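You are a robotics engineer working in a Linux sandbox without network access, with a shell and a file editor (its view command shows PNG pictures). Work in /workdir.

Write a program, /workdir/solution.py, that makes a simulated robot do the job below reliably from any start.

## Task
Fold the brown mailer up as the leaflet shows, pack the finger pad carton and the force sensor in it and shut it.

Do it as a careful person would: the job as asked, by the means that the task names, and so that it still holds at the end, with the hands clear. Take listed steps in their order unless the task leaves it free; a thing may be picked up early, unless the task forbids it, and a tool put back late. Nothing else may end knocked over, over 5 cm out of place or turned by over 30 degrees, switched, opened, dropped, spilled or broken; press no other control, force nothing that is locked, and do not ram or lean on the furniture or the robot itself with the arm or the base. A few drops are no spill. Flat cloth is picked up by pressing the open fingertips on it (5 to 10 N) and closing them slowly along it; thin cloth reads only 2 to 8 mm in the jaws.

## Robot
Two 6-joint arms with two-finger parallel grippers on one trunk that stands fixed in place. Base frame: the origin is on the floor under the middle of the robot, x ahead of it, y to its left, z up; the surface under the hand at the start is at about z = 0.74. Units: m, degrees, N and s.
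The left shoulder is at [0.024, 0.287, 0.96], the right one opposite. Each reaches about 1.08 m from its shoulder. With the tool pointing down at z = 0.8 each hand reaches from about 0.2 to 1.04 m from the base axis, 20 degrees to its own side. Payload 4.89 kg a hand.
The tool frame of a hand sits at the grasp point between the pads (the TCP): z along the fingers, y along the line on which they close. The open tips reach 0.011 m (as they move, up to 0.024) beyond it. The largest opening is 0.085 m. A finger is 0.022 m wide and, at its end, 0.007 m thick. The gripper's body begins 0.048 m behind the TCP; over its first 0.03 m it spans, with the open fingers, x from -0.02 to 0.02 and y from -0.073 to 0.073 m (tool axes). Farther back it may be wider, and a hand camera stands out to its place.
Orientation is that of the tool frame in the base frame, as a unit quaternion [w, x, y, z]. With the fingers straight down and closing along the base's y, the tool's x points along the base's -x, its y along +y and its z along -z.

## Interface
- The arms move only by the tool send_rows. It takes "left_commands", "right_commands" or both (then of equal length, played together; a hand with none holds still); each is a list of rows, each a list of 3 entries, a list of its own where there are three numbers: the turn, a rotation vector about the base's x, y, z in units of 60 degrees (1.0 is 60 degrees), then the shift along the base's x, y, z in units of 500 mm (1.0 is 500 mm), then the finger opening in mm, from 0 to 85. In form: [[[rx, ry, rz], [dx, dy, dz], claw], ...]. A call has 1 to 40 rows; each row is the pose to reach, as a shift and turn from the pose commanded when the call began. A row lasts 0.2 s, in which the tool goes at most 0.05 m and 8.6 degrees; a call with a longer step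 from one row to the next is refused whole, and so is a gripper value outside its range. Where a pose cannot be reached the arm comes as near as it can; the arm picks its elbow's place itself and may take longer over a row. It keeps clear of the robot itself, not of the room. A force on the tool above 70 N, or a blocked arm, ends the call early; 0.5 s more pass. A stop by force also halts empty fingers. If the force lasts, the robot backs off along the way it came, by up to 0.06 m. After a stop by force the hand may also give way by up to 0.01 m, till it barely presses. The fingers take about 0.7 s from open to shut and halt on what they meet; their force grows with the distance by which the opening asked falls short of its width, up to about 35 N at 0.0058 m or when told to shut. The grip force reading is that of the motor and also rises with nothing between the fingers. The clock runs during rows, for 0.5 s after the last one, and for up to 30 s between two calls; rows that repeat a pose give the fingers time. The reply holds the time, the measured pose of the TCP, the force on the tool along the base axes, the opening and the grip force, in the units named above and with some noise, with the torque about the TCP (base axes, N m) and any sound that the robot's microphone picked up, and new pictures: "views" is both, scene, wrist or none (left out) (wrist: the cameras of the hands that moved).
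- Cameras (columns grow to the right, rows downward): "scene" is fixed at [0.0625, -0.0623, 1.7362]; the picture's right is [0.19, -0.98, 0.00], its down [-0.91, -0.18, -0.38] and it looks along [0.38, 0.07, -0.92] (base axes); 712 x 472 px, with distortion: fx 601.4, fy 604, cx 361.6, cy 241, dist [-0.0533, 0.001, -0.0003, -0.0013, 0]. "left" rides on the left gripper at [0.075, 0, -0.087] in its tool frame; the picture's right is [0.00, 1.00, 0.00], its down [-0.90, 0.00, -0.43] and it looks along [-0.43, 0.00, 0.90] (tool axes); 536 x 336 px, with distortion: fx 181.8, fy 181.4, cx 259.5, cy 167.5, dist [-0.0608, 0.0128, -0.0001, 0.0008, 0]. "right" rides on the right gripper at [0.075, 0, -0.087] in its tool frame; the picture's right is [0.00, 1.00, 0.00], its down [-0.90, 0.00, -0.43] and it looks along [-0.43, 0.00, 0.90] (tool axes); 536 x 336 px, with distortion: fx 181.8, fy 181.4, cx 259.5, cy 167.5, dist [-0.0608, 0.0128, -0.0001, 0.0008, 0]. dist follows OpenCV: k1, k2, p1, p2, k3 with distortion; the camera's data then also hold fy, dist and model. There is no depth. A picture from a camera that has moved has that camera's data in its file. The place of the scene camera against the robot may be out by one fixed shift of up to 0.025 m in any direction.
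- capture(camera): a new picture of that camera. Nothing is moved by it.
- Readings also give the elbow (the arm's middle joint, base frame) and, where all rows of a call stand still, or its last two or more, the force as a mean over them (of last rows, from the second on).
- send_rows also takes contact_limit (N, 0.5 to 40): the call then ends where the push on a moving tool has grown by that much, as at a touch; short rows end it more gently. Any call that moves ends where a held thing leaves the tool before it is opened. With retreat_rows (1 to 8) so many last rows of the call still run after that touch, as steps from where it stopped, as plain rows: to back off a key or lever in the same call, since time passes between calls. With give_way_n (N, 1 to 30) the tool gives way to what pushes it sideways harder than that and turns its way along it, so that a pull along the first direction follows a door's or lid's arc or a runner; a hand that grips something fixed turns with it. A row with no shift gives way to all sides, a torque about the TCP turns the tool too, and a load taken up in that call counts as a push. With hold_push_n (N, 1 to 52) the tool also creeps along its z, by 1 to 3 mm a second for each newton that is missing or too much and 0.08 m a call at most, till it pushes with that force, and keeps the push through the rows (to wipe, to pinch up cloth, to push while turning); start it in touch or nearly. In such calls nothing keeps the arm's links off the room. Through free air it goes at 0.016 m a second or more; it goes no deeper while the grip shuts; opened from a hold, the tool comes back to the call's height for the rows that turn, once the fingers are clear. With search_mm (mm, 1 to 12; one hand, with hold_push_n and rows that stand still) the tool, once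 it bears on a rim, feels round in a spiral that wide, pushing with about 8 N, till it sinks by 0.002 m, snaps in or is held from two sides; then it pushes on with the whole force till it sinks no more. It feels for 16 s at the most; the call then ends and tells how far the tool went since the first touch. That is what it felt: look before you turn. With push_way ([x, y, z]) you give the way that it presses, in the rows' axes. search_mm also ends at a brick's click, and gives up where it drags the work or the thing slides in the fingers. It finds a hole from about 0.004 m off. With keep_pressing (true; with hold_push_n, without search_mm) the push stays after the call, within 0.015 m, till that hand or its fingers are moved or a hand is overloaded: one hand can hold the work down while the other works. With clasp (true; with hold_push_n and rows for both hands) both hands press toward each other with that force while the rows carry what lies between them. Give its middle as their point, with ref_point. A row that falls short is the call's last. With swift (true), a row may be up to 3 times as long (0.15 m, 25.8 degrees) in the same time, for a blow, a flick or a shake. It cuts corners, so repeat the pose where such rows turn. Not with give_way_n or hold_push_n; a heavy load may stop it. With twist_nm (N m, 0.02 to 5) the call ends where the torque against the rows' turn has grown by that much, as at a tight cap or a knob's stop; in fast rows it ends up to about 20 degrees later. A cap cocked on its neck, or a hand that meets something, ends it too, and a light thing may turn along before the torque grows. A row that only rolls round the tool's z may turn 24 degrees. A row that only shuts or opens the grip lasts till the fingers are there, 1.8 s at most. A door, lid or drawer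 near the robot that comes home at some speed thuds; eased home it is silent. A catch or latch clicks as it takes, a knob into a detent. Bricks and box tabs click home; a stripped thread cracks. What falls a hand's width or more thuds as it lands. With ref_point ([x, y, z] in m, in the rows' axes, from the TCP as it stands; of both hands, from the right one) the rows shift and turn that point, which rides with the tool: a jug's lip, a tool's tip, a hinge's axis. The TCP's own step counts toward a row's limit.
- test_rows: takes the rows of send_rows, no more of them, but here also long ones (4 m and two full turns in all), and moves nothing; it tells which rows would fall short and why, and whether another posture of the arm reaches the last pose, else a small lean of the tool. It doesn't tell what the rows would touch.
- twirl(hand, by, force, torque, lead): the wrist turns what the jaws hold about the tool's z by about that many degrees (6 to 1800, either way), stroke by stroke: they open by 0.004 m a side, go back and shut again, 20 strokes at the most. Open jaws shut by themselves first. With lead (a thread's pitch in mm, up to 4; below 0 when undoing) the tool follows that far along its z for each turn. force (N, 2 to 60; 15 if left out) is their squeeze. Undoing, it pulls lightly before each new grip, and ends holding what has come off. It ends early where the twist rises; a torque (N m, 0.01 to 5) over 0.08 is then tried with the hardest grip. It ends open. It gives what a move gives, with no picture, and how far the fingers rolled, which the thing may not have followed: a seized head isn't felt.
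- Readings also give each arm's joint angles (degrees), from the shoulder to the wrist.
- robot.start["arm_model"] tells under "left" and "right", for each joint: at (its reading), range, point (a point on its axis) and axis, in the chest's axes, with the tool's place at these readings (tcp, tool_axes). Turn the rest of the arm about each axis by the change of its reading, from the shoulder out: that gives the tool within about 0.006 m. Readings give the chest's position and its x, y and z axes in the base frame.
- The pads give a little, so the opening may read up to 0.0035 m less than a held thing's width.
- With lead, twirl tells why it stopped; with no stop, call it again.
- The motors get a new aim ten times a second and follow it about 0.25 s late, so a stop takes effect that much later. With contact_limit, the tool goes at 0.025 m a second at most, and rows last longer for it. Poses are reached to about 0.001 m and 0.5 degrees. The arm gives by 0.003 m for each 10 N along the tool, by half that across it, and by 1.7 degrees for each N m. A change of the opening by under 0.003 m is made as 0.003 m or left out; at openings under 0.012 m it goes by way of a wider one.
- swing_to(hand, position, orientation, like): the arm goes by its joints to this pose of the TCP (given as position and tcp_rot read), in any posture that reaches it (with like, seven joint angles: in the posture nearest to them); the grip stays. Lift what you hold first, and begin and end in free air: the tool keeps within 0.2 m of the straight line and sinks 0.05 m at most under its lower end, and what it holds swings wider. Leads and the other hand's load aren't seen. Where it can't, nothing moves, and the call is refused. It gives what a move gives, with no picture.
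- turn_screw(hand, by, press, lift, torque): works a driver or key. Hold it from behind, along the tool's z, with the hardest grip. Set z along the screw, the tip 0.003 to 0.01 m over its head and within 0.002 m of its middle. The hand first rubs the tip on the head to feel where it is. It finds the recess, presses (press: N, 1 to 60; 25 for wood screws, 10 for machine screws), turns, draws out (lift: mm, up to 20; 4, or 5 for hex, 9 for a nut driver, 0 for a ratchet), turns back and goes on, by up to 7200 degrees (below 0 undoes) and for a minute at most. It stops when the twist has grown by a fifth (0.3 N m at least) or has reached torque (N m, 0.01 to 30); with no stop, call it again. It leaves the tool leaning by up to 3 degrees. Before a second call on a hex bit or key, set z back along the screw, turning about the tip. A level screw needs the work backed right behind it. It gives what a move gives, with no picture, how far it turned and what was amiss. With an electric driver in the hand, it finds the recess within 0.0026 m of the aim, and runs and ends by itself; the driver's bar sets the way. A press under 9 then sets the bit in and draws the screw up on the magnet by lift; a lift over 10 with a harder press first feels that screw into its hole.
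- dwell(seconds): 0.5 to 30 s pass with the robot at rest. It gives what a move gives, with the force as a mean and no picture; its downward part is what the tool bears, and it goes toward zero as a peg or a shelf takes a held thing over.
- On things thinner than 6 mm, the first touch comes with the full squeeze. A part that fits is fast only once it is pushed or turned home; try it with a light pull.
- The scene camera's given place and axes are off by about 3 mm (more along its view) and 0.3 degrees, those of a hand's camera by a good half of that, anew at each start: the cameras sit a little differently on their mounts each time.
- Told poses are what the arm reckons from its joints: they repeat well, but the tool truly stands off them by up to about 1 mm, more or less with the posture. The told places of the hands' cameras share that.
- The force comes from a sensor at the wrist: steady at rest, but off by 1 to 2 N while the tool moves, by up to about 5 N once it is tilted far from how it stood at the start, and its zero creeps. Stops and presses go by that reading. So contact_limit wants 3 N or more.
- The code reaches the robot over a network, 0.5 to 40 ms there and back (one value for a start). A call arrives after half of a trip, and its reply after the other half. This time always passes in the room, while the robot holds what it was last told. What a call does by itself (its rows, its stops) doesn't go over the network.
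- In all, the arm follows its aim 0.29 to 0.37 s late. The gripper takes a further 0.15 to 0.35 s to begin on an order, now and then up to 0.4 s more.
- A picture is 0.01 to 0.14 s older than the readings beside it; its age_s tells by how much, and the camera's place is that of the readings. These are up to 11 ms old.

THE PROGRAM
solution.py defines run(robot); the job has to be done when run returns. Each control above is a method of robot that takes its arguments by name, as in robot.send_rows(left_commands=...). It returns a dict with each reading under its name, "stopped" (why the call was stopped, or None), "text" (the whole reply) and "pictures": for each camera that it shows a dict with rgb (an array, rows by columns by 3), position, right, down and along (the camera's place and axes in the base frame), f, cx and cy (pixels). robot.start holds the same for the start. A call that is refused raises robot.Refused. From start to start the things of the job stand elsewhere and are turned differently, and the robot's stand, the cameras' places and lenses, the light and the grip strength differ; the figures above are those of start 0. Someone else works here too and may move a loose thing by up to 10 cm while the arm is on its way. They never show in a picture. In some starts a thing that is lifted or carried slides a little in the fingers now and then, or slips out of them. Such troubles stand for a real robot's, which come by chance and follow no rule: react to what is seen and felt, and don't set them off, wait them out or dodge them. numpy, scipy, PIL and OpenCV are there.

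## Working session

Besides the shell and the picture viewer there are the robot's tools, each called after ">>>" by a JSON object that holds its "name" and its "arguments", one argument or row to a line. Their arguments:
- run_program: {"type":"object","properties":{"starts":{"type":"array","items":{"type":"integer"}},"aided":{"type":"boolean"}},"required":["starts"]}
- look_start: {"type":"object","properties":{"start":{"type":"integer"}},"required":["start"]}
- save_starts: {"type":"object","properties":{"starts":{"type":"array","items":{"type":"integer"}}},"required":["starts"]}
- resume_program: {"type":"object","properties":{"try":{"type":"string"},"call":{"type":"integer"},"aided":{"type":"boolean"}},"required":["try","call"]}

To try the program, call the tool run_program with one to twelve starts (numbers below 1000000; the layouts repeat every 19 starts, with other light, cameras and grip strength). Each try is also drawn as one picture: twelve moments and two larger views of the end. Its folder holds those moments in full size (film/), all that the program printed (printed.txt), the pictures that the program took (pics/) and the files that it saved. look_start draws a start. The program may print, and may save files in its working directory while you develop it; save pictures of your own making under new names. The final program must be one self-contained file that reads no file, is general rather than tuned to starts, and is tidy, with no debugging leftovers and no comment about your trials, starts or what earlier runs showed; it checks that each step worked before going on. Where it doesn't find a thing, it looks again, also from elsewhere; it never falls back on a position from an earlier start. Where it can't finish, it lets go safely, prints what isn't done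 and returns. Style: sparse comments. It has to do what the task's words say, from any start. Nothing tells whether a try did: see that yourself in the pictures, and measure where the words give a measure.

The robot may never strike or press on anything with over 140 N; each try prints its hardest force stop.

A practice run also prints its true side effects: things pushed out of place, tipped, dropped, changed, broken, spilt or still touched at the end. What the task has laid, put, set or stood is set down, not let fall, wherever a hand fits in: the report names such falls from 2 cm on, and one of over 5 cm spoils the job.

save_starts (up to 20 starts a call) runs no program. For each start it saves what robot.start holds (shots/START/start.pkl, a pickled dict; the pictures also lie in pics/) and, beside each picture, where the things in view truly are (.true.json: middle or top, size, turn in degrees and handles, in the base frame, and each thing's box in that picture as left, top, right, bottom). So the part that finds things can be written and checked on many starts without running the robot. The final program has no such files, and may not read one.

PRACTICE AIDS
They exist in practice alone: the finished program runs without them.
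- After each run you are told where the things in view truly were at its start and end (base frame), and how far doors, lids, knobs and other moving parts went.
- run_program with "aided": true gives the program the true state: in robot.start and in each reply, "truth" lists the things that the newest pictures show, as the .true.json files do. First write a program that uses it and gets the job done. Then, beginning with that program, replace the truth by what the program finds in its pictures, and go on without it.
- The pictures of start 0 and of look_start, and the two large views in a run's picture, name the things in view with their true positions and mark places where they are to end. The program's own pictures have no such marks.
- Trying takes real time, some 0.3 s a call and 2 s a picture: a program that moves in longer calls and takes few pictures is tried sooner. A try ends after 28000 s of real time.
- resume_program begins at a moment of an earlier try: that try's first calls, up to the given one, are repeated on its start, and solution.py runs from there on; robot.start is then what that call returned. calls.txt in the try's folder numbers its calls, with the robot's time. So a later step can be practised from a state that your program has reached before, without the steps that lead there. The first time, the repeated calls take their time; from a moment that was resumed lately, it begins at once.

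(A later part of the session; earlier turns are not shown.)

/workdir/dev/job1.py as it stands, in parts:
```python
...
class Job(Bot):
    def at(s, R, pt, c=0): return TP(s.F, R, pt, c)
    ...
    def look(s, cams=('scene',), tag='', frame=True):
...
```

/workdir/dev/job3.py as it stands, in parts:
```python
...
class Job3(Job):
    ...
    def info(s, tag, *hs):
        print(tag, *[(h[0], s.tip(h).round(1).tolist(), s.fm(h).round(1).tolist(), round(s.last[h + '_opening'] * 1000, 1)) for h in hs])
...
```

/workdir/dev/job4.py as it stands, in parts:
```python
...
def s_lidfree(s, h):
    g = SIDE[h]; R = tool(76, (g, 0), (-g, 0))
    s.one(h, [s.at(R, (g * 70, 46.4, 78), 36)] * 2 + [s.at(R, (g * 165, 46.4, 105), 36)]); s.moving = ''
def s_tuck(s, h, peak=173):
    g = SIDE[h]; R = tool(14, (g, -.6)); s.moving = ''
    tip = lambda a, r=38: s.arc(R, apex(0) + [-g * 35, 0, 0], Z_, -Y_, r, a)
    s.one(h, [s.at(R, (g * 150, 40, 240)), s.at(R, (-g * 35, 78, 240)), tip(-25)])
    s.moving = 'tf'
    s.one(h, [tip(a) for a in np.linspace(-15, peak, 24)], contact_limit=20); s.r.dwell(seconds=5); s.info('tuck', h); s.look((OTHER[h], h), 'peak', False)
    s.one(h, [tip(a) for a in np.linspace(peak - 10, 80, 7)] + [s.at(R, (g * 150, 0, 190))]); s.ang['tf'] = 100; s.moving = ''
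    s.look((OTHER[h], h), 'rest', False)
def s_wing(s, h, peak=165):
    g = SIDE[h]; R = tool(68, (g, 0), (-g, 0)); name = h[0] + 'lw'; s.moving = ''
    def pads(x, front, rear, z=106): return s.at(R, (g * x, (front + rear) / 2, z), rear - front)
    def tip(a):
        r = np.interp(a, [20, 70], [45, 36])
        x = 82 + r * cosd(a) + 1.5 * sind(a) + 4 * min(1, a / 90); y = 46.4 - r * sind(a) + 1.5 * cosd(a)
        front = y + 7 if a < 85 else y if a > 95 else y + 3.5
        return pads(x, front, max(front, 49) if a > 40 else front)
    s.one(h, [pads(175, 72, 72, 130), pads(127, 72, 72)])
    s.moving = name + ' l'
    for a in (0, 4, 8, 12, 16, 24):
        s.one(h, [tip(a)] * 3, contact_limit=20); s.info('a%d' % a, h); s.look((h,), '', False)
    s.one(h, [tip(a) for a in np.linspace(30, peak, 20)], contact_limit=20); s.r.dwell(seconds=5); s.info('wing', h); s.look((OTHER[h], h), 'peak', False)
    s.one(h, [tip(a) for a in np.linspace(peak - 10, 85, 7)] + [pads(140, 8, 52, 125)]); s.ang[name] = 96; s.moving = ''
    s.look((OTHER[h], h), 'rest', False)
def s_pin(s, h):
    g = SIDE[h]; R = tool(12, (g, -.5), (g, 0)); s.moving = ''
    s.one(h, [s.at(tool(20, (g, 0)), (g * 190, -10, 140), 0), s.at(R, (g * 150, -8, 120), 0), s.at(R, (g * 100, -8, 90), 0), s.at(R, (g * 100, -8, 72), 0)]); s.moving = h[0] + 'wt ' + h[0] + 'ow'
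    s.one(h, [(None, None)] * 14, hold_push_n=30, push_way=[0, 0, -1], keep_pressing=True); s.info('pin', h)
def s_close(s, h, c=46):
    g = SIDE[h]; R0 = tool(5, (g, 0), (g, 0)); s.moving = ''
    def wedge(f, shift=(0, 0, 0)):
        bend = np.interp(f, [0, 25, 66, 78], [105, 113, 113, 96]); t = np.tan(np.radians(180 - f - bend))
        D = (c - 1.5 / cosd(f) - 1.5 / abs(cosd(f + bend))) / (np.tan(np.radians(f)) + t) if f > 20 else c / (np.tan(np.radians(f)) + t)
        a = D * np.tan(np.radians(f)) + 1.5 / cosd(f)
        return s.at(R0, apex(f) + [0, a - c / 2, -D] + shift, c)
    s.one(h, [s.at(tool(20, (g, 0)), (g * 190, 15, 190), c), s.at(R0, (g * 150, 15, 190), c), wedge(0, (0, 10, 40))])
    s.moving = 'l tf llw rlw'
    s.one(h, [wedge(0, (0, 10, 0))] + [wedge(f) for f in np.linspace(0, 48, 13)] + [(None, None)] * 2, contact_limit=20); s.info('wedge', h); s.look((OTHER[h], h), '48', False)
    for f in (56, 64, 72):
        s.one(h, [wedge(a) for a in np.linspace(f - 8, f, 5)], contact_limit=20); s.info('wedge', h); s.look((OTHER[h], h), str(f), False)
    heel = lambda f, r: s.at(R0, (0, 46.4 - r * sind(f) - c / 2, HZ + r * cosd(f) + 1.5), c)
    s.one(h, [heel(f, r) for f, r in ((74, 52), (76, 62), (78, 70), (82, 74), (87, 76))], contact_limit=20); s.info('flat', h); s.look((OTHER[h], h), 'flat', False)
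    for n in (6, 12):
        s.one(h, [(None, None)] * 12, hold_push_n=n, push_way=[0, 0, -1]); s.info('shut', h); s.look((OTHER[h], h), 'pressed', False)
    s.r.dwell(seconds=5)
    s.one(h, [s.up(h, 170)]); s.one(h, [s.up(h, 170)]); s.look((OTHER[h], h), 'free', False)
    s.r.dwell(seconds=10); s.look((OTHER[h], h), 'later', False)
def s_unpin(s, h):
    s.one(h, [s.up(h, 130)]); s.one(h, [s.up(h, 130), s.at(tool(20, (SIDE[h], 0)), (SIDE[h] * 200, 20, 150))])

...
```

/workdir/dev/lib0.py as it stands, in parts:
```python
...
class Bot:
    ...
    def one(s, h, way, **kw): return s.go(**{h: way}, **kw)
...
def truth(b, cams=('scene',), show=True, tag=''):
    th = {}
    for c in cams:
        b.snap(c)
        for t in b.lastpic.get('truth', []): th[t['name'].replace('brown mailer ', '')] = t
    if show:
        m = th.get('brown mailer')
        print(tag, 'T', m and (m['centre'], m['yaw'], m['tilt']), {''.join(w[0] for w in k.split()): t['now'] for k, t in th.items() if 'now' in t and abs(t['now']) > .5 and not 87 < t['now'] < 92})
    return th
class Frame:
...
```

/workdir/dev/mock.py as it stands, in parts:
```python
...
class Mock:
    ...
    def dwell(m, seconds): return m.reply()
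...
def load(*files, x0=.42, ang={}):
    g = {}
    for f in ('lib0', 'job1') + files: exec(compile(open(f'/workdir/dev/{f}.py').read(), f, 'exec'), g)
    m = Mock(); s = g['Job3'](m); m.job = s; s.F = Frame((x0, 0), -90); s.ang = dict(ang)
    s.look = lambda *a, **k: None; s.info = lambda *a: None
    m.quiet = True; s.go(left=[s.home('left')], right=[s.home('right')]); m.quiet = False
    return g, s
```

>>> {"name": "resume_program", "arguments": {
  "try": "029_start7",
  "call": 254,
  "aided": true
}}

```text
start 7: the program ran to its end; ended at 490 s after 36 calls; force stops 0; side effects: none; picture: runs/032_start7/film.png
truly, at the start (base frame, m): brown mailer middle [0.472, 0.091, 0.741], turned -96.0 degrees; finger pad carton middle [0.645, -0.217, 0.749], turned 154.0 degrees; brown mailer inside top [0.476, 0.091, 0.743], turned -96.0 degrees; force sensor middle [0.596, 0.273, 0.749], turned 17.0 degrees; brown mailer right inner wall middle [0.451, -0.102, 0.741], turned to -0.0 degrees (shut 90.0, open 0.0); brown mailer right wall top middle [0.454, -0.068, 0.741], turned to -0.0 degrees (shut 90.0, open 0.0); brown mailer right back ear middle [0.536, -0.027, 0.741], turned to 0.0 degrees (shut 90.0, open 0.0); brown mailer right outer wall middle [0.458, -0.033, 0.741], turned to -0.0 degrees (shut 90.0, open 0.0); brown mailer right lid wing middle [0.613, -0.03, 0.741], turned to 0.0 degrees (shut 90.0, open 0.0); brown mailer left inner wall middle [0.493, 0.284, 0.741], turned to -0.0 degrees (shut 90.0, open 0.0); brown mailer left wall top middle [0.489, 0.25, 0.741], turned to -0.0 degrees (shut 90.0, open 0.0); brown mailer right front ear middle [0.384, -0.01, 0.741], turned to -0.0 degrees (shut 90.0, open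 0.0); brown mailer left back ear middle [0.56, 0.192, 0.741], turned to 0.0 degrees (shut 90.0, open 0.0); brown mailer left outer wall middle [0.485, 0.215, 0.741], turned to -0.0 degrees (shut 90.0, open 0.0); brown mailer left lid wing middle [0.636, 0.178, 0.741], turned to 0.0 degrees (shut 90.0, open 0.0); pen pot middle [0.848, 0.63, 0.789], turned -90.0 degrees
truly, at the end (base frame, m): brown mailer middle [0.414, -0.002, 0.741], turned -91.0 degrees; brown mailer tuck flap middle [0.373, -0.002, 0.809], turned to 105.4 degrees (shut 90.0, open 0.0); brown mailer lid middle [0.418, -0.002, 0.821], turned to 67.7 degrees (shut 90.0, open 0.0); brown mailer front wall middle [0.368, -0.002, 0.773], turned to 89.4 degrees (shut 90.0, open 0.0); brown mailer right lid wing middle [0.41, -0.082, 0.799], turned to 94.9 degrees (shut 90.0, open 0.0); brown mailer left lid wing middle [0.411, 0.078, 0.799], turned to 95.1 degrees (shut 90.0, open 0.0); brown mailer right wall top middle [0.414, -0.092, 0.805], turned to 90.1 degrees (shut 90.0, open 0.0); brown mailer left wall top middle [0.415, 0.088, 0.804], turned to 90.9 degrees (shut 90.0, open 0.0); brown mailer back wall middle [0.46, -0.003, 0.773], turned to 91.0 degrees (shut 90.0, open 0.0); brown mailer left front ear middle [0.389, 0.088, 0.772], turned to 89.4 degrees (shut 90.0, open 0.0); brown mailer right inner wall middle [0.414, -0.089, 0.774], turned to 89.3 degrees (shut 90.0, open 0.0); brown mailer right outer wall middle [0.414, -0.096, 0.773], turned to 89.6 degrees (shut 90.0, open 0.0); brown mailer left outer wall middle [0.415, 0.091, 0.773], turned to 89.6 degrees (shut 90.0, open 0.0); leaflet middle [0.834, 0.052, 0.873], turned -100.0 degrees
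truly, parts that move: brown mailer right inner wall turns from 90 (shut) to 0 (open) degrees: -0 at the start, -0 to 89.3 on the way, 89.3 at the end; brown mailer right wall top turns from 90 (shut) to 0 (open) degrees: -0 at the start, -0 to 90.4 on the way, 90.1 at the end; brown mailer right back ear turns from 90 (shut) to 0 (open) degrees: 0 at the start, 0 to 0 on the way, 0 at the end; brown mailer right outer wall turns from 90 (shut) to 0 (open) degrees: -0 at the start, -0 to 89.6 on the way, 89.6 at the end; brown mailer right lid wing turns from 90 (shut) to 0 (open) degrees: 0 at the start, 0 to 95 on the way, 94.9 at the end; brown mailer left inner wall turns from 90 (shut) to 0 (open) degrees: -0 at the start, -0 to 88.6 on the way, 88.5 at the end; brown mailer left wall top turns from 90 (shut) to 0 (open) degrees: -0 at the start, -0 to 90.9 on the way, 90.9 at the end; brown mailer right front ear turns from 90 (shut) to 0 (open) degrees: -0 at the start, -0 to 89.4 on the way, 89.4 at the end
 T ([0.415, -0.002, 0.741], -90.0, 0) {'llw': 95.2, 'rlw': 95.0, 'l': -1.2, 'tf': 99.5}
wedge ('r', [0.1, -7.8, 98.2], [0.1, 2.0, 6.3], 46.8)
48 T ([0.415, -0.002, 0.741], -90.0, 0) {'tf': 112.8, 'llw': 95.1, 'l': 40.5, 'rlw': 95.0}
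wedge ('r', [-0.0, -10.7, 92.6], [-0.3, 1.1, 6.8], 46.8)
56 T ([0.415, -0.002, 0.741], -90.0, 0) {'llw': 95.1, 'tf': 112.3, 'l': 48.3, 'rlw': 95.0}
wedge ('r', [-0.2, -13.7, 87.1], [-0.9, 0.5, 6.5], 46.8)
64 T ([0.415, -0.002, 0.741], -90.0, 0) {'l': 57.1, 'llw': 95.1, 'tf': 110.7, 'rlw': 95.0}
wedge ('r', [-0.2, -17.1, 81.1], [-1.5, 4.1, 4.2], 47.3)
72 T ([0.415, -0.002, 0.741], -90.0, 0) {'l': 66.4, 'llw': 95.1, 'tf': 106.9, 'rlw': 95.0}
flat ('r', [0.4, -51.5, 71.3], [0.0, 2.2, 2.1], 46.4)
flat T ([0.414, -0.002, 0.741], -90.0, 0) {'llw': 95.1, 'tf': 98.6, 'l': 84.7, 'rlw': 94.9}
shut ('r', [0.6, -52.1, 64.2], [-0.1, 1.8, 2.7], 46.4)
pressed T ([0.414, -0.002, 0.741], -90.0, 0) {'tf': 98.5, 'llw': 95.1, 'rlw': 94.9}
shut ('r', [-0.1, -50.3, 61.5], [1.4, 2.3, 9.5], 47.5)
pressed T ([0.414, -0.002, 0.741], -90.0, 0) {'tf': 98.5, 'llw': 95.1, 'rlw': 94.9}
free T ([0.414, -0.002, 0.741], -91.0, 0) {'llw': 95.1, 'tf': 105.4, 'l': 67.9, 'rlw': 94.9}
later T ([0.414, -0.002, 0.741], -91.0, 0) {'llw': 95.1, 'tf': 105.4, 'l': 67.7, 'rlw': 94.9}
 T ([0.414, -0.002, 0.741], -91.0, 0) {'tf': 105.4, 'l': 67.7, 'rlw': 94.9, 'llw': 95.1}
```

```bash
cd /workdir
python3 - <<'EOF'
s=open('dev/job4.py').read()
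s=s.replace("peak=173","peak=100").replace("np.linspace(-15, peak, 24)], contact_limit=20); s.r.dwell(seconds=5); s.info('tuck'","np.linspace(-15, peak, 16)], contact_limit=20); s.info('tuck'")
s=s.replace("np.linspace(peak - 10, 80, 7)] + [s.at(R, (g * 150, 0, 190))]); s.ang['tf'] = 100","np.linspace(peak - 10, 35, 7)] + [s.at(R, (g * 150, 40, 230))]); s.ang['tf'] = 57")
s=s.replace("""    for a in (0, 4, 8, 12, 16, 24):
        s.one(h, [tip(a)] * 3, contact_limit=20); s.info('a%d' % a, h); s.look((h,), '', False)
    s.one(h, [tip(a) for a in np.linspace(30, peak, 20)], contact_limit=20)""","    s.one(h, [tip(a) for a in np.linspace(0, peak, 24)], contact_limit=20)")
s=s.replace("peak=165","peak=160")
s=s.replace("(g * 190, 15, 190), c), s.at(R0, (g * 150, 15, 190), c), wedge(0, (0, 10, 40))]","(g * 190, 15, 210), c), s.at(R0, (g * 150, 25, 215), c), wedge(0, (0, 10, 60))]")
s=s.replace("[105, 113, 113, 96]","[100, 108, 116, 100]").replace("[0, 25, 66, 78]","[0, 30, 55, 80]").replace("np.interp(f, [0, 30, 55, 80], [100, 108, 116, 100])","np.interp(f, [0, 30, 55, 68, 80], [100, 108, 118, 118, 100])")
s=s.replace("s.one(h, [wedge(0, (0, 10, 0))] + [wedge(f)","s.one(h, [wedge(0, (0, 6, 0))], contact_limit=20); s.look((OTHER[h],), 'down', False)\n    s.one(h, [wedge(f)")
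open('dev/job4.py','w').write(s)
s=open('dev/lib0.py').read()
s=s.replace("and not 87 < t['now'] < 92}","and (k in ('lid', 'tuck flap') or not 87 < t['now'] < 92)}")
open('dev/lib0.py','w').write(s)
EOF
cat > dev/m.py <<'EOF'
def s_t1(s):
    s_tuck(s, 'right'); s_pin(s, 'right'); s_lidfree(s, 'left'); s.look(('left',)); s_wing(s, 'left')
    s_pin(s, 'left'); s_unpin(s, 'right'); s.look(('right',)); s_wing(s, 'right'); s.look(('right',)); s_close(s, 'right'); s_unpin(s, 'left'); s.look(('scene', 'left'))
def run(robot):
    s = Job3(robot); s.ang = dict(fw=88); s.F = Frame((.4142, -.0017), -90); s.claw['left'] = 0
    s_t1(s)
EOF
cd dev; python3 -c "
from mock import *
g,s=load('job3','job4','m',ang=dict(fw=90,bw=90,lfe=90,rfe=90,lbe=90,rbe=90,row=90,rwt=90,riw=90,low=90,lwt=90,liw=90))
g['s_lidhold'](s,'left'); g['s_t1'](s)"; cd ..; cat dev/lib0.py dev/job1.py dev/job3.py dev/job4.py dev/m.py > solution.py
```

```text
s_lidhold:3 n=3 L sing 15; L lwt 5 pad+@2; L llw -2 palm@2
s_lidhold:5 n=3 L sing 15; L lwt 5 pad-@0
s_lidfree:2 n=5 L sing 15; L lwt 5 pad+@0; L llw -2 palm@0
```

>>> {"name": "resume_program", "arguments": {
  "try": "028_start7",
  "call": 196,
  "aided": true
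}}

```text
start 7: the program ran to its end; ended at 470 s after 71 calls; force stops 0; side effects: none; picture: runs/033_start7/film.png
truly, at the start (base frame, m): brown mailer middle [0.472, 0.091, 0.741], turned -96.0 degrees; finger pad carton middle [0.645, -0.217, 0.749], turned 154.0 degrees; brown mailer inside top [0.476, 0.091, 0.743], turned -96.0 degrees; force sensor middle [0.596, 0.273, 0.749], turned 17.0 degrees; brown mailer right inner wall middle [0.451, -0.102, 0.741], turned to -0.0 degrees (shut 90.0, open 0.0); brown mailer right wall top middle [0.454, -0.068, 0.741], turned to -0.0 degrees (shut 90.0, open 0.0); brown mailer right back ear middle [0.536, -0.027, 0.741], turned to 0.0 degrees (shut 90.0, open 0.0); brown mailer right outer wall middle [0.458, -0.033, 0.741], turned to -0.0 degrees (shut 90.0, open 0.0); brown mailer right lid wing middle [0.613, -0.03, 0.741], turned to 0.0 degrees (shut 90.0, open 0.0); brown mailer left inner wall middle [0.493, 0.284, 0.741], turned to -0.0 degrees (shut 90.0, open 0.0); brown mailer left wall top middle [0.489, 0.25, 0.741], turned to -0.0 degrees (shut 90.0, open 0.0); brown mailer right front ear middle [0.384, -0.01, 0.741], turned to -0.0 degrees (shut 90.0, open 0.0); brown mailer left back ear middle [0.56, 0.192, 0.741], turned to 0.0 degrees (shut 90.0, open 0.0); brown mailer left outer wall middle [0.485, 0.215, 0.741], turned to -0.0 degrees (shut 90.0, open 0.0); brown mailer left lid wing middle [0.636, 0.178, 0.741], turned to 0.0 degrees (shut 90.0, open 0.0); pen pot middle [0.848, 0.63, 0.789], turned -90.0 degrees
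truly, at the end (base frame, m): brown mailer middle [0.415, -0.002, 0.741], turned -90.0 degrees; brown mailer lid middle [0.415, -0.002, 0.802], turned to 91.5 degrees (shut 90.0, open 0.0); brown mailer front wall middle [0.368, -0.002, 0.773], turned to 89.2 degrees (shut 90.0, open 0.0); brown mailer tuck flap middle [0.371, -0.002, 0.772], turned to 88.1 degrees (shut 90.0, open 0.0); brown mailer right wall top middle [0.415, -0.092, 0.805], turned to 89.9 degrees (shut 90.0, open 0.0); brown mailer left wall top middle [0.416, 0.088, 0.804], turned to 90.9 degrees (shut 90.0, open 0.0); brown mailer right lid wing middle [0.417, -0.083, 0.78], turned to 92.3 degrees (shut 90.0, open 0.0); brown mailer left lid wing middle [0.418, 0.08, 0.78], turned to 90.6 degrees (shut 90.0, open 0.0); brown mailer back wall middle [0.461, -0.002, 0.773], turned to 91.1 degrees (shut 90.0, open 0.0); brown mailer right inner wall middle [0.415, -0.088, 0.774], turned to 89.4 degrees (shut 90.0, open 0.0); brown mailer left inner wall middle [0.416, 0.084, 0.774], turned to 88.4 degrees (shut 90.0, open 0.0); brown mailer right outer wall middle [0.414, -0.095, 0.773], turned to 89.6 degrees (shut 90.0, open 0.0); brown mailer left outer wall middle [0.416, 0.092, 0.773], turned to 89.6 degrees (shut 90.0, open 0.0); leaflet middle [0.834, 0.052, 0.873], turned -100.0 degrees
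truly, parts that move: brown mailer right inner wall turns from 90 (shut) to 0 (open) degrees: -0 at the start, -0 to 89.4 on the way, 89.4 at the end; brown mailer right wall top turns from 90 (shut) to 0 (open) degrees: -0 at the start, -0 to 90.5 on the way, 89.9 at the end; brown mailer right back ear turns from 90 (shut) to 0 (open) degrees: 0 at the start, 0 to 89.4 on the way, 89.4 at the end; brown mailer right outer wall turns from 90 (shut) to 0 (open) degrees: -0 at the start, -0 to 90.4 on the way, 89.6 at the end; brown mailer right lid wing turns from 90 (shut) to 0 (open) degrees: 0 at the start, -3.8 to 157.6 on the way, 92.3 at the end; brown mailer left inner wall turns from 90 (shut) to 0 (open) degrees: -0 at the start, -0 to 88.7 on the way, 88.4 at the end; brown mailer left wall top turns from 90 (shut) to 0 (open) degrees: -0 at the start, -0 to 91 on the way, 90.9 at the end; brown mailer right front ear turns from 90 (shut) to 0 (open) degrees: -0 at the start, -0 to 90 on the way, 89.4 at the end
tuck ('r', [-35.0, 9.3, 153.4], [0.9, 2.2, 3.7], 0.0)
peak T ([0.412, -0.001, 0.742], -91.0, 0) {'llw': 1.5, 'tf': 92.8, 'l': 0.7, 'rlw': -3.8}
rest T ([0.414, -0.001, 0.742], -90.0, 0) {'tf': 45.7, 'rlw': -3.8}
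pin ('r', [99.4, -7.4, 62.8], [1.3, -3.2, 24.1], 0.0)
 T ([0.414, -0.001, 0.741], -90.0, 0) {'rlw': -3.8}
wing ('l', [-53.3, 40.0, 106.3], [-2.4, -1.2, -1.7], 16.8)
peak T ([0.414, -0.001, 0.742], -90.0, 0) {'llw': 155.7, 'rlw': -3.8, 'l': -0.9, 'tf': 44.6}
rest T ([0.414, -0.001, 0.741], -90.0, 0) {'rlw': -3.8, 'tf': 44.6}
pin ('l', [-99.5, -8.2, 63.7], [-1.7, -5.3, 24.1], 0.0)
 T ([0.415, -0.001, 0.741], -90.0, 0) {'rlw': -3.8, 'tf': 44.6}
wing ('r', [52.6, 40.7, 105.9], [4.5, 1.9, 2.0], 16.1)
peak T ([0.416, -0.001, 0.742], -90.0, 0) {'rlw': 157.4, 'l': -1.3, 'tf': 44.6}
rest T ([0.416, -0.001, 0.741], -90.0, 0) {'rlw': 92.4, 'tf': 44.6}
 T ([0.416, -0.001, 0.741], -90.0, 0) {'rlw': 92.4, 'tf': 44.6}
down T ([0.416, -0.002, 0.741], -90.0, 0) {'tf': 97.5, 'l': 4.1, 'rlw': 92.4}
wedge ('r', [-0.6, -7.4, 97.2], [0.7, 0.9, 6.6], 47.5)
48 T ([0.416, -0.002, 0.741], -90.0, 0) {'tf': 113.4, 'l': 41.2, 'rlw': 92.4}
STOP stopped in row 5 (right hand): the held thing left the tool; the comma
wedge ('r', [-0.7, -9.1, 92.8], [0.6, 2.4, 2.5], 46.8)
56 T ([0.416, -0.002, 0.741], -90.0, 0) {'tf': 114.5, 'l': 47.2, 'rlw': 92.4}
wedge ('r', [-0.6, -12.4, 87.0], [-0.8, -1.5, 9.6], 47.3)
64 T ([0.416, -0.002, 0.741], -90.0, 0) {'l': 56.5, 'tf': 112.7, 'rlw': 92.4}
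wedge ('r', [-0.5, -16.1, 82.2], [-0.6, -0.4, 8.9], 47.5)
72 T ([0.416, -0.002, 0.741], -90.0, 0) {'l': 64.2, 'tf': 107.6, 'rlw': 92.4}
flat ('r', [0.1, -52.3, 70.1], [0.4, 2.4, 2.5], 45.1)
flat T ([0.415, -0.002, 0.741], -90.0, 0) {'tf': 93.5, 'l': 86.0, 'rlw': 92.3}
shut ('r', [0.2, -52.5, 63.9], [-0.0, 2.0, 2.7], 45.1)
pressed T ([0.415, -0.002, 0.741], -90.0, 0) {'tf': 88.8, 'l': 90.8, 'rlw': 92.3}
shut ('r', [0.1, -51.2, 61.6], [1.4, 2.1, 10.1], 46.0)
pressed T ([0.415, -0.002, 0.741], -90.0, 0) {'tf': 88.1, 'l': 91.5, 'rlw': 92.3}
free T ([0.415, -0.002, 0.741], -90.0, 0) {'l': 91.5, 'tf': 88.1, 'rlw': 92.3}
later T ([0.415, -0.002, 0.741], -90.0, 0) {'l': 91.5, 'tf': 88.1, 'rlw': 92.3}
 T ([0.415, -0.002, 0.741], -90.0, 0) {'l': 91.5, 'tf': 88.1, 'rlw': 92.3}
```

View /workdir/runs/033_start7/film.png

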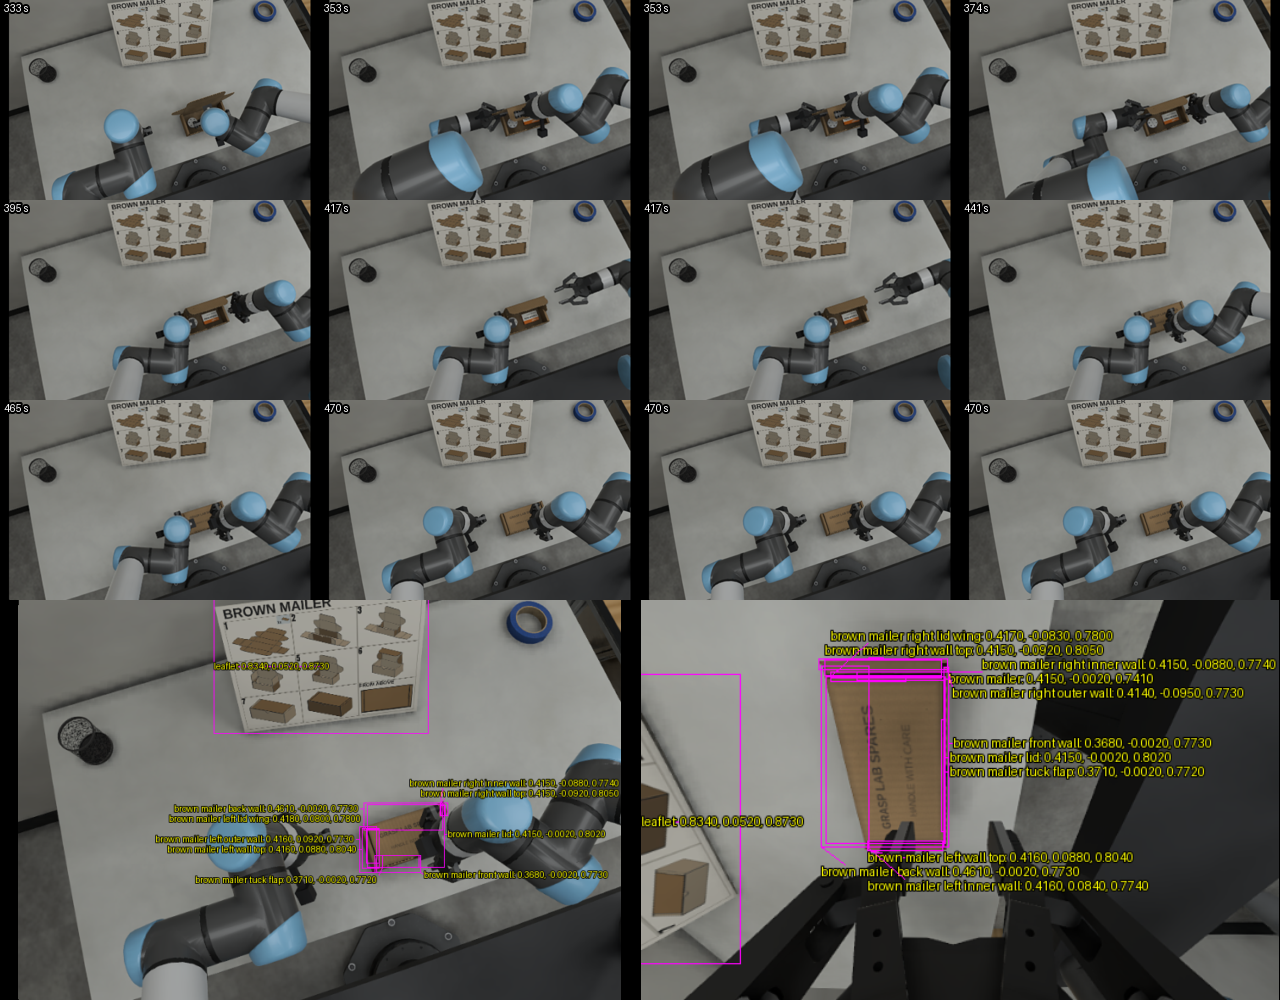

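```bash
cd /workdir
cp dev/job4.py dev/job4_ok.py; ls runs/033_start7/pics/*.png | tr '\n' ' '
```

```text
runs/033_start7/pics/241_right.png runs/033_start7/pics/245_left.png runs/033_start7/pics/246_right.png runs/033_start7/pics/248_left.png runs/033_start7/pics/249_right.png runs/033_start7/pics/253_left.png runs/033_start7/pics/258_right.png runs/033_start7/pics/259_left.png runs/033_start7/pics/261_right.png runs/033_start7/pics/262_left.png runs/033_start7/pics/269_right.png runs/033_start7/pics/273_left.png runs/033_start7/pics/274_right.png runs/033_start7/pics/277_left.png runs/033_start7/pics/278_right.png runs/033_start7/pics/279_right.png runs/033_start7/pics/283_left.png runs/033_start7/pics/285_left.png runs/033_start7/pics/286_right.png runs/033_start7/pics/288_left.png runs/033_start7/pics/289_right.png runs/033_start7/pics/291_left.png runs/033_start7/pics/292_right.png runs/033_start7/pics/294_left.png runs/033_start7/pics/295_right.png runs/033_start7/pics/298_left.png runs/033_start7/pics/299_right.png runs/033_start7/pics/301_left.png runs/033_start7/pics/302_right.png runs/033_start7/pics/304_left.png runs/033_start7/pics/305_right.png runs/033_start7/pics/309_left.png runs/033_start7/pics/310_right.png runs/033_start7/pics/313_left.png runs/033_start7/pics/314_right.png runs/033_start7/pics/317_scene.png runs/033_start7/pics/318_left.png 
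```

```bash
cd /workdir; ls; ls dev runs; cat dev/lib0.py dev/job1.py
```

```text
dev
pics
runs
shots
solution.py
start0
v
dev:
chk.py
e1.py
e2.py
e3.py
e4.py
e5.py
e6.py
e7.py
job1.py
job2.py
job3.py
job4.py
job4_ok.py
lib0.py
m.py
mock.py
model.py
sheet.py
vis0.py

runs:
002_start0
003_start0
004_start0
005_start0
006_start0
007_start0
008_start0
009_start0
010_start0
011_start0
012_start0
013_start7
014_start7
015_start7
016_start7
017_start7
018_start7
019_start14
019_start2
019_start26
019_start9
020_start7
021_start7
022_start7
023_start7
024_start7
025_start7
026_start7
027_start7
028_start7
029_start7
030_start7
031_start7
032_start7
033_start7
import numpy as np, cv2, pickle, json, time
from scipy.spatial.transform import Rotation as Rot, Slerp
np.set_printoptions(precision=4, suppress=True, linewidth=160)
A = np.array
def quat2R(q): return Rot.from_quat([q[1], q[2], q[3], q[0]]).as_matrix()
def R2quat(R):
    q = Rot.from_matrix(R).as_quat(); return [float(q[3]), float(q[0]), float(q[1]), float(q[2])]
def rot(axis, deg):
    a = A(axis, float); return Rot.from_rotvec(a / np.linalg.norm(a) * np.radians(deg)).as_matrix()
def rz(d): return rot([0,0,1], d)
def rx(d): return rot([1,0,0], d)
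def ry(d): return rot([0,1,0], d)
DOWN = np.diag([-1., 1., -1.])
class Bot:
    def __init__(s, robot):
        s.r = robot; s.last = robot.start; s.cmd = {}; s.claw = {}
        for h in ('left', 'right'):
            s.sync(h); s.claw[h] = min(85., s.last[h + '_opening'] * 1000)
    def pose(s, h): return A(s.last[h + '_position']), quat2R(s.last[h + '_tcp_rot'])
    def sync(s, h): s.cmd[h] = s.pose(h)
    def force(s, h): return A(s.last[h + '_contact_force'])
    def rows(s, h, way, step, turn):
        p, R = s.cmd[h]; c = s.claw[h]; out = []
        for w in way:
            p1 = p if w[0] is None else A(w[0], float); R1 = R if w[1] is None else w[1]
            c1 = w[2] if len(w) > 2 and w[2] is not None else c
            rv = Rot.from_matrix(R1 @ R.T).as_rotvec()
            n = max(1, int(np.ceil(np.linalg.norm(p1 - p) / step - 1e-6)), int(np.ceil(np.degrees(np.linalg.norm(rv)) / turn - 1e-6)))
            for k in range(1, n + 1):
                out.append((p + (p1 - p) * k / n, Rot.from_rotvec(rv * k / n).as_matrix() @ R, c + (c1 - c) * k / n))
            p, R, c = p1, R1, c1
        return out
    def go(s, left=None, right=None, step=0.04, turn=8., views='none', **kw):
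        plan = {h: s.rows(h, w, step, turn) for h, w in (('left', left), ('right', right)) if w}
        n = max(len(v) for v in plan.values())
        for v in plan.values(): v += [v[-1]] * (n - len(v))
        i = 0
        while i < n:
            j = min(n, i + 40)
            for v in plan.values(): pass
            for h, v in plan.items():
                for k in range(i, j):
                    if np.linalg.norm(Rot.from_matrix(v[k][1] @ s.cmd[h][1].T).as_rotvec()) > 2.9: j = k; break
            args = {}
            for h, v in plan.items():
                p0, R0 = s.cmd[h]
                args[h + '_commands'] = [[(np.degrees(Rot.from_matrix(R @ R0.T).as_rotvec()) / 60).tolist(), ((p - p0) / .5).tolist(), float(np.clip(c, 0, 85))] for p, R, c in v[i:j]]
            s.last = s.r.send_rows(views=views if j == n else 'none', **args, **kw)
            for h, v in plan.items():
                s.cmd[h] = v[j - 1][:2]; s.claw[h] = v[j - 1][2]
            for l in s.last['text'].split('\n'):
                if l.startswith('heard'): print('  ', l)
            if 'out of reach' in s.last['text']:
                print('REACH', [l for l in s.last['text'].split('\n') if 'out of reach' in l])
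                for h in plan: s.sync(h)
            if s.last['stopped'] or 'hold_push_n' in kw or 'give_way_n' in kw:
                for h in plan: s.sync(h)
            if s.last['stopped']:
                print('STOP', s.last['stopped'][:70]); break
            i = j
        for h in plan:
            e = np.linalg.norm(s.pose(h)[0] - s.cmd[h][0])
            if e > 0.002 and np.linalg.norm(s.force(h)) < 3: s.sync(h)
            elif e > 0.004: print('SHORT', h, round(e, 4))
        return s.last
    def one(s, h, way, **kw): return s.go(**{h: way}, **kw)
    def snap(s, cam):
        r = s.r.capture(camera=cam); s.lastpic = r
        return r['pictures'][cam]
def truth(b, cams=('scene',), show=True, tag=''):
    th = {}
    for c in cams:
        b.snap(c)
        for t in b.lastpic.get('truth', []): th[t['name'].replace('brown mailer ', '')] = t
    if show:
        m = th.get('brown mailer')
        print(tag, 'T', m and (m['centre'], m['yaw'], m['tilt']), {''.join(w[0] for w in k.split()): t['now'] for k, t in th.items() if 'now' in t and abs(t['now']) > .5 and (k in ('lid', 'tuck flap') or not 87 < t['now'] < 92)})
    return th
class Frame:
    def __init__(s, c, yaw, z=0.74): s.c = A([c[0], c[1], z]); s.R = rz(yaw); s.yaw = yaw
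    def p(s, x, y, z): return s.c + s.R @ A([x, y, z]) / 1000
    def inv(s, p): return s.R.T @ (A(p) - s.c) * 1000
def ori(z, x):
    z = A(z, float); z /= np.linalg.norm(z); x = A(x, float); x -= z * (x @ z); x /= np.linalg.norm(x)
    return np.stack([x, np.cross(z, x), z], 1)
def tiplen(c): return float(np.interp(c, [0, 20, 40, 60, 73, 85], [24, 24.1, 22.4, 18.8, 15.2, 10.8]))
def TP(F, R, pt, c=0, off=(0, 0, 0)):
    "pose with the tip-plane point off (tool axes, mm) at pt"
    return (F.p(*pt) - F.R @ R @ (A(off, float) + [0, 0, tiplen(c)]) / 1000, F.R @ R, c)
X_, Y_, Z_ = np.eye(3)
def sind(a): return np.sin(np.radians(a))
def cosd(a): return np.cos(np.radians(a))
def tool(lean=0, toward=(0, 0), cam=(0, -1)):
    "tool axes; the wrist leans by lean degrees toward a level direction, camera on side cam"
    t = A([*toward, 0.]); t = t / (np.linalg.norm(t) or 1)
    R = ori([0, 0, -1], [*cam, 0])
    return rot(np.cross(Z_, t), lean) @ R if lean else R
def reach(R, n, c=0):
    "how far the fingertips' outline stands out from their middle along n"
    return 11 * abs(R[:, 0] @ n) + (c / 2 + 7) * abs(R[:, 1] @ n)
class Job(Bot):
    def at(s, R, pt, c=0): return TP(s.F, R, pt, c)
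    def tip(s, h, c=None):
        p, R = s.pose(h); return s.F.inv(p + R[:, 2] * tiplen(s.claw[h] if c is None else c) / 1000)
    def fm(s, h): return s.F.R.T @ A(s.last.get(h + '_mean force', s.last[h + '_contact_force']))
    def look(s, cams=('scene',), tag='', frame=True):
        th = truth(s, cams, True, tag); s.th = th
        if frame and 'brown mailer' in th:
            m = th['brown mailer']; pv = dict(fw=(0, -46.4), bw=(0, 46.4), low=(-93.3, 0), row=(93.3, 0), l=(0, 109.3), tf=(0, 199.1), lwt=(-156.3, 0), rwt=(156.3, 0), liw=(-163.1, 0), riw=(163.1, 0))
            P, Q = [(0, 0)], [m['centre'][:2]]
            for k, t in th.items():
                n = ''.join(w[0] for w in k.split())
                if n in pv and 'pivot' in t and t['pivot'][2] < .7425: P.append(pv[n]); Q.append(t['pivot'][:2])
            P = A(P) / 1000; Q = A(Q); a, b = P - P.mean(0), Q - Q.mean(0)
            yaw = np.degrees(np.arctan2((a[:, 0] * b[:, 1] - a[:, 1] * b[:, 0]).sum(), (a * b).sum())) if len(P) > 1 else m['yaw']
            yaw = np.clip(yaw, m['yaw'] - .5, m['yaw'] + .5)
            s.F = Frame(Q.mean(0) - rz(yaw)[:2, :2] @ P.mean(0), yaw)
        return th
    def home(s, h, c=0):
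        sg = -1 if h == 'left' else 1
        return s.at(tool(), (sg * 290, -10, 200), c)
    def up(s, h, z):
        p = s.cmd[h][0].copy(); p[2] = max(p[2], .74 + z / 1000); return (p, None)
    def press(s, h, R, x, y, c, n=25, over=60):
        s.one(h, [s.at(R, (x, y, over), c), s.at(R, (x, y, 8 + reach(R, Z_, c)), c)])
        s.one(h, [(None, None)] * 6, hold_push_n=n, push_way=[0, 0, -1], keep_pressing=True)
        print('press', s.tip(h).round(1), s.fm(h).round(1))
    def slide(s, h, to, yaw):
        F0 = s.F; F1 = Frame(to, yaw); R = tool()
        s.one(h, [s.at(R, (0, 20, 100), 70), s.at(R, (0, 20, 8), 70)])
        s.one(h, [(None, None)] * 4, hold_push_n=12)
        z = s.tip(h)[2]; s.F = F1
        s.one(h, [s.at(R, (0, 20, z), 70)], step=.01, turn=3, hold_push_n=12)
        print('slid', s.tip(h).round(1), s.fm(h).round(1))
        s.one(h, [s.up(h, 100)])
    def pry(s, h, edge, way, length, cam, top=45, c=60):
        "lift a flat flap by its edge"
        way = A([*way, 0.]); edge = A([*edge, 0.])
        R = tool(5, -way[:2], cam); across = rot(np.cross(Z_, -way), 5) @ way
        def pad(d, z): return s.at(R, edge + way * d + Z_ * z + across * c / 2, c)
        def cur(): p = s.tip(h) - across * c / 2 - edge; return p @ way, p[2]
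        s.one(h, [pad(-7, 60), pad(-7, 6)])
        s.one(h, [pad(-7, -3)], step=.002, contact_limit=3)
        z0 = cur()[1] - .1
        s.one(h, [pad(-3, z0)] * 3); f0 = s.fm(h); d = -2
        while d < 8:
            s.one(h, [pad(d, z0)] * 4); f = s.fm(h) - f0
            print('  pry', d, np.round(cur(), 1), f.round(1))
            if -f @ way > 4: break
            d += 1 if -f @ way > 1 else 1.5
        r = length - d
        s.one(h, [pad(length - r * cosd(a), z0 + r * sind(a)) for a in np.arange(2, top + 1, 2)] + [(None, None)] * 3)
        print('  top', np.round(cur(), 1), (s.fm(h) - f0).round(1))
        s.look((h,), 'held', False)
        dd, z = length - r * cosd(top), r * sind(top)
        s.one(h, [pad(dd - 12, z + 6), pad(-12, z + 15), pad(-12, 70)], step=.01)
        s.look((h,), 'pried', False)
    def arc(s, R, pivot, out, nrm, r, a, c=0):
        "fingertips on the outside of a flap folded by a; out: along the flat flap, nrm: its inside"
        u = A(out) * cosd(a) + A(nrm) * sind(a); n = A(nrm) * cosd(a) - A(out) * sind(a)
        return s.at(R, A(pivot) + u * r - n * (1.5 + reach(R, n, c)), c)
```

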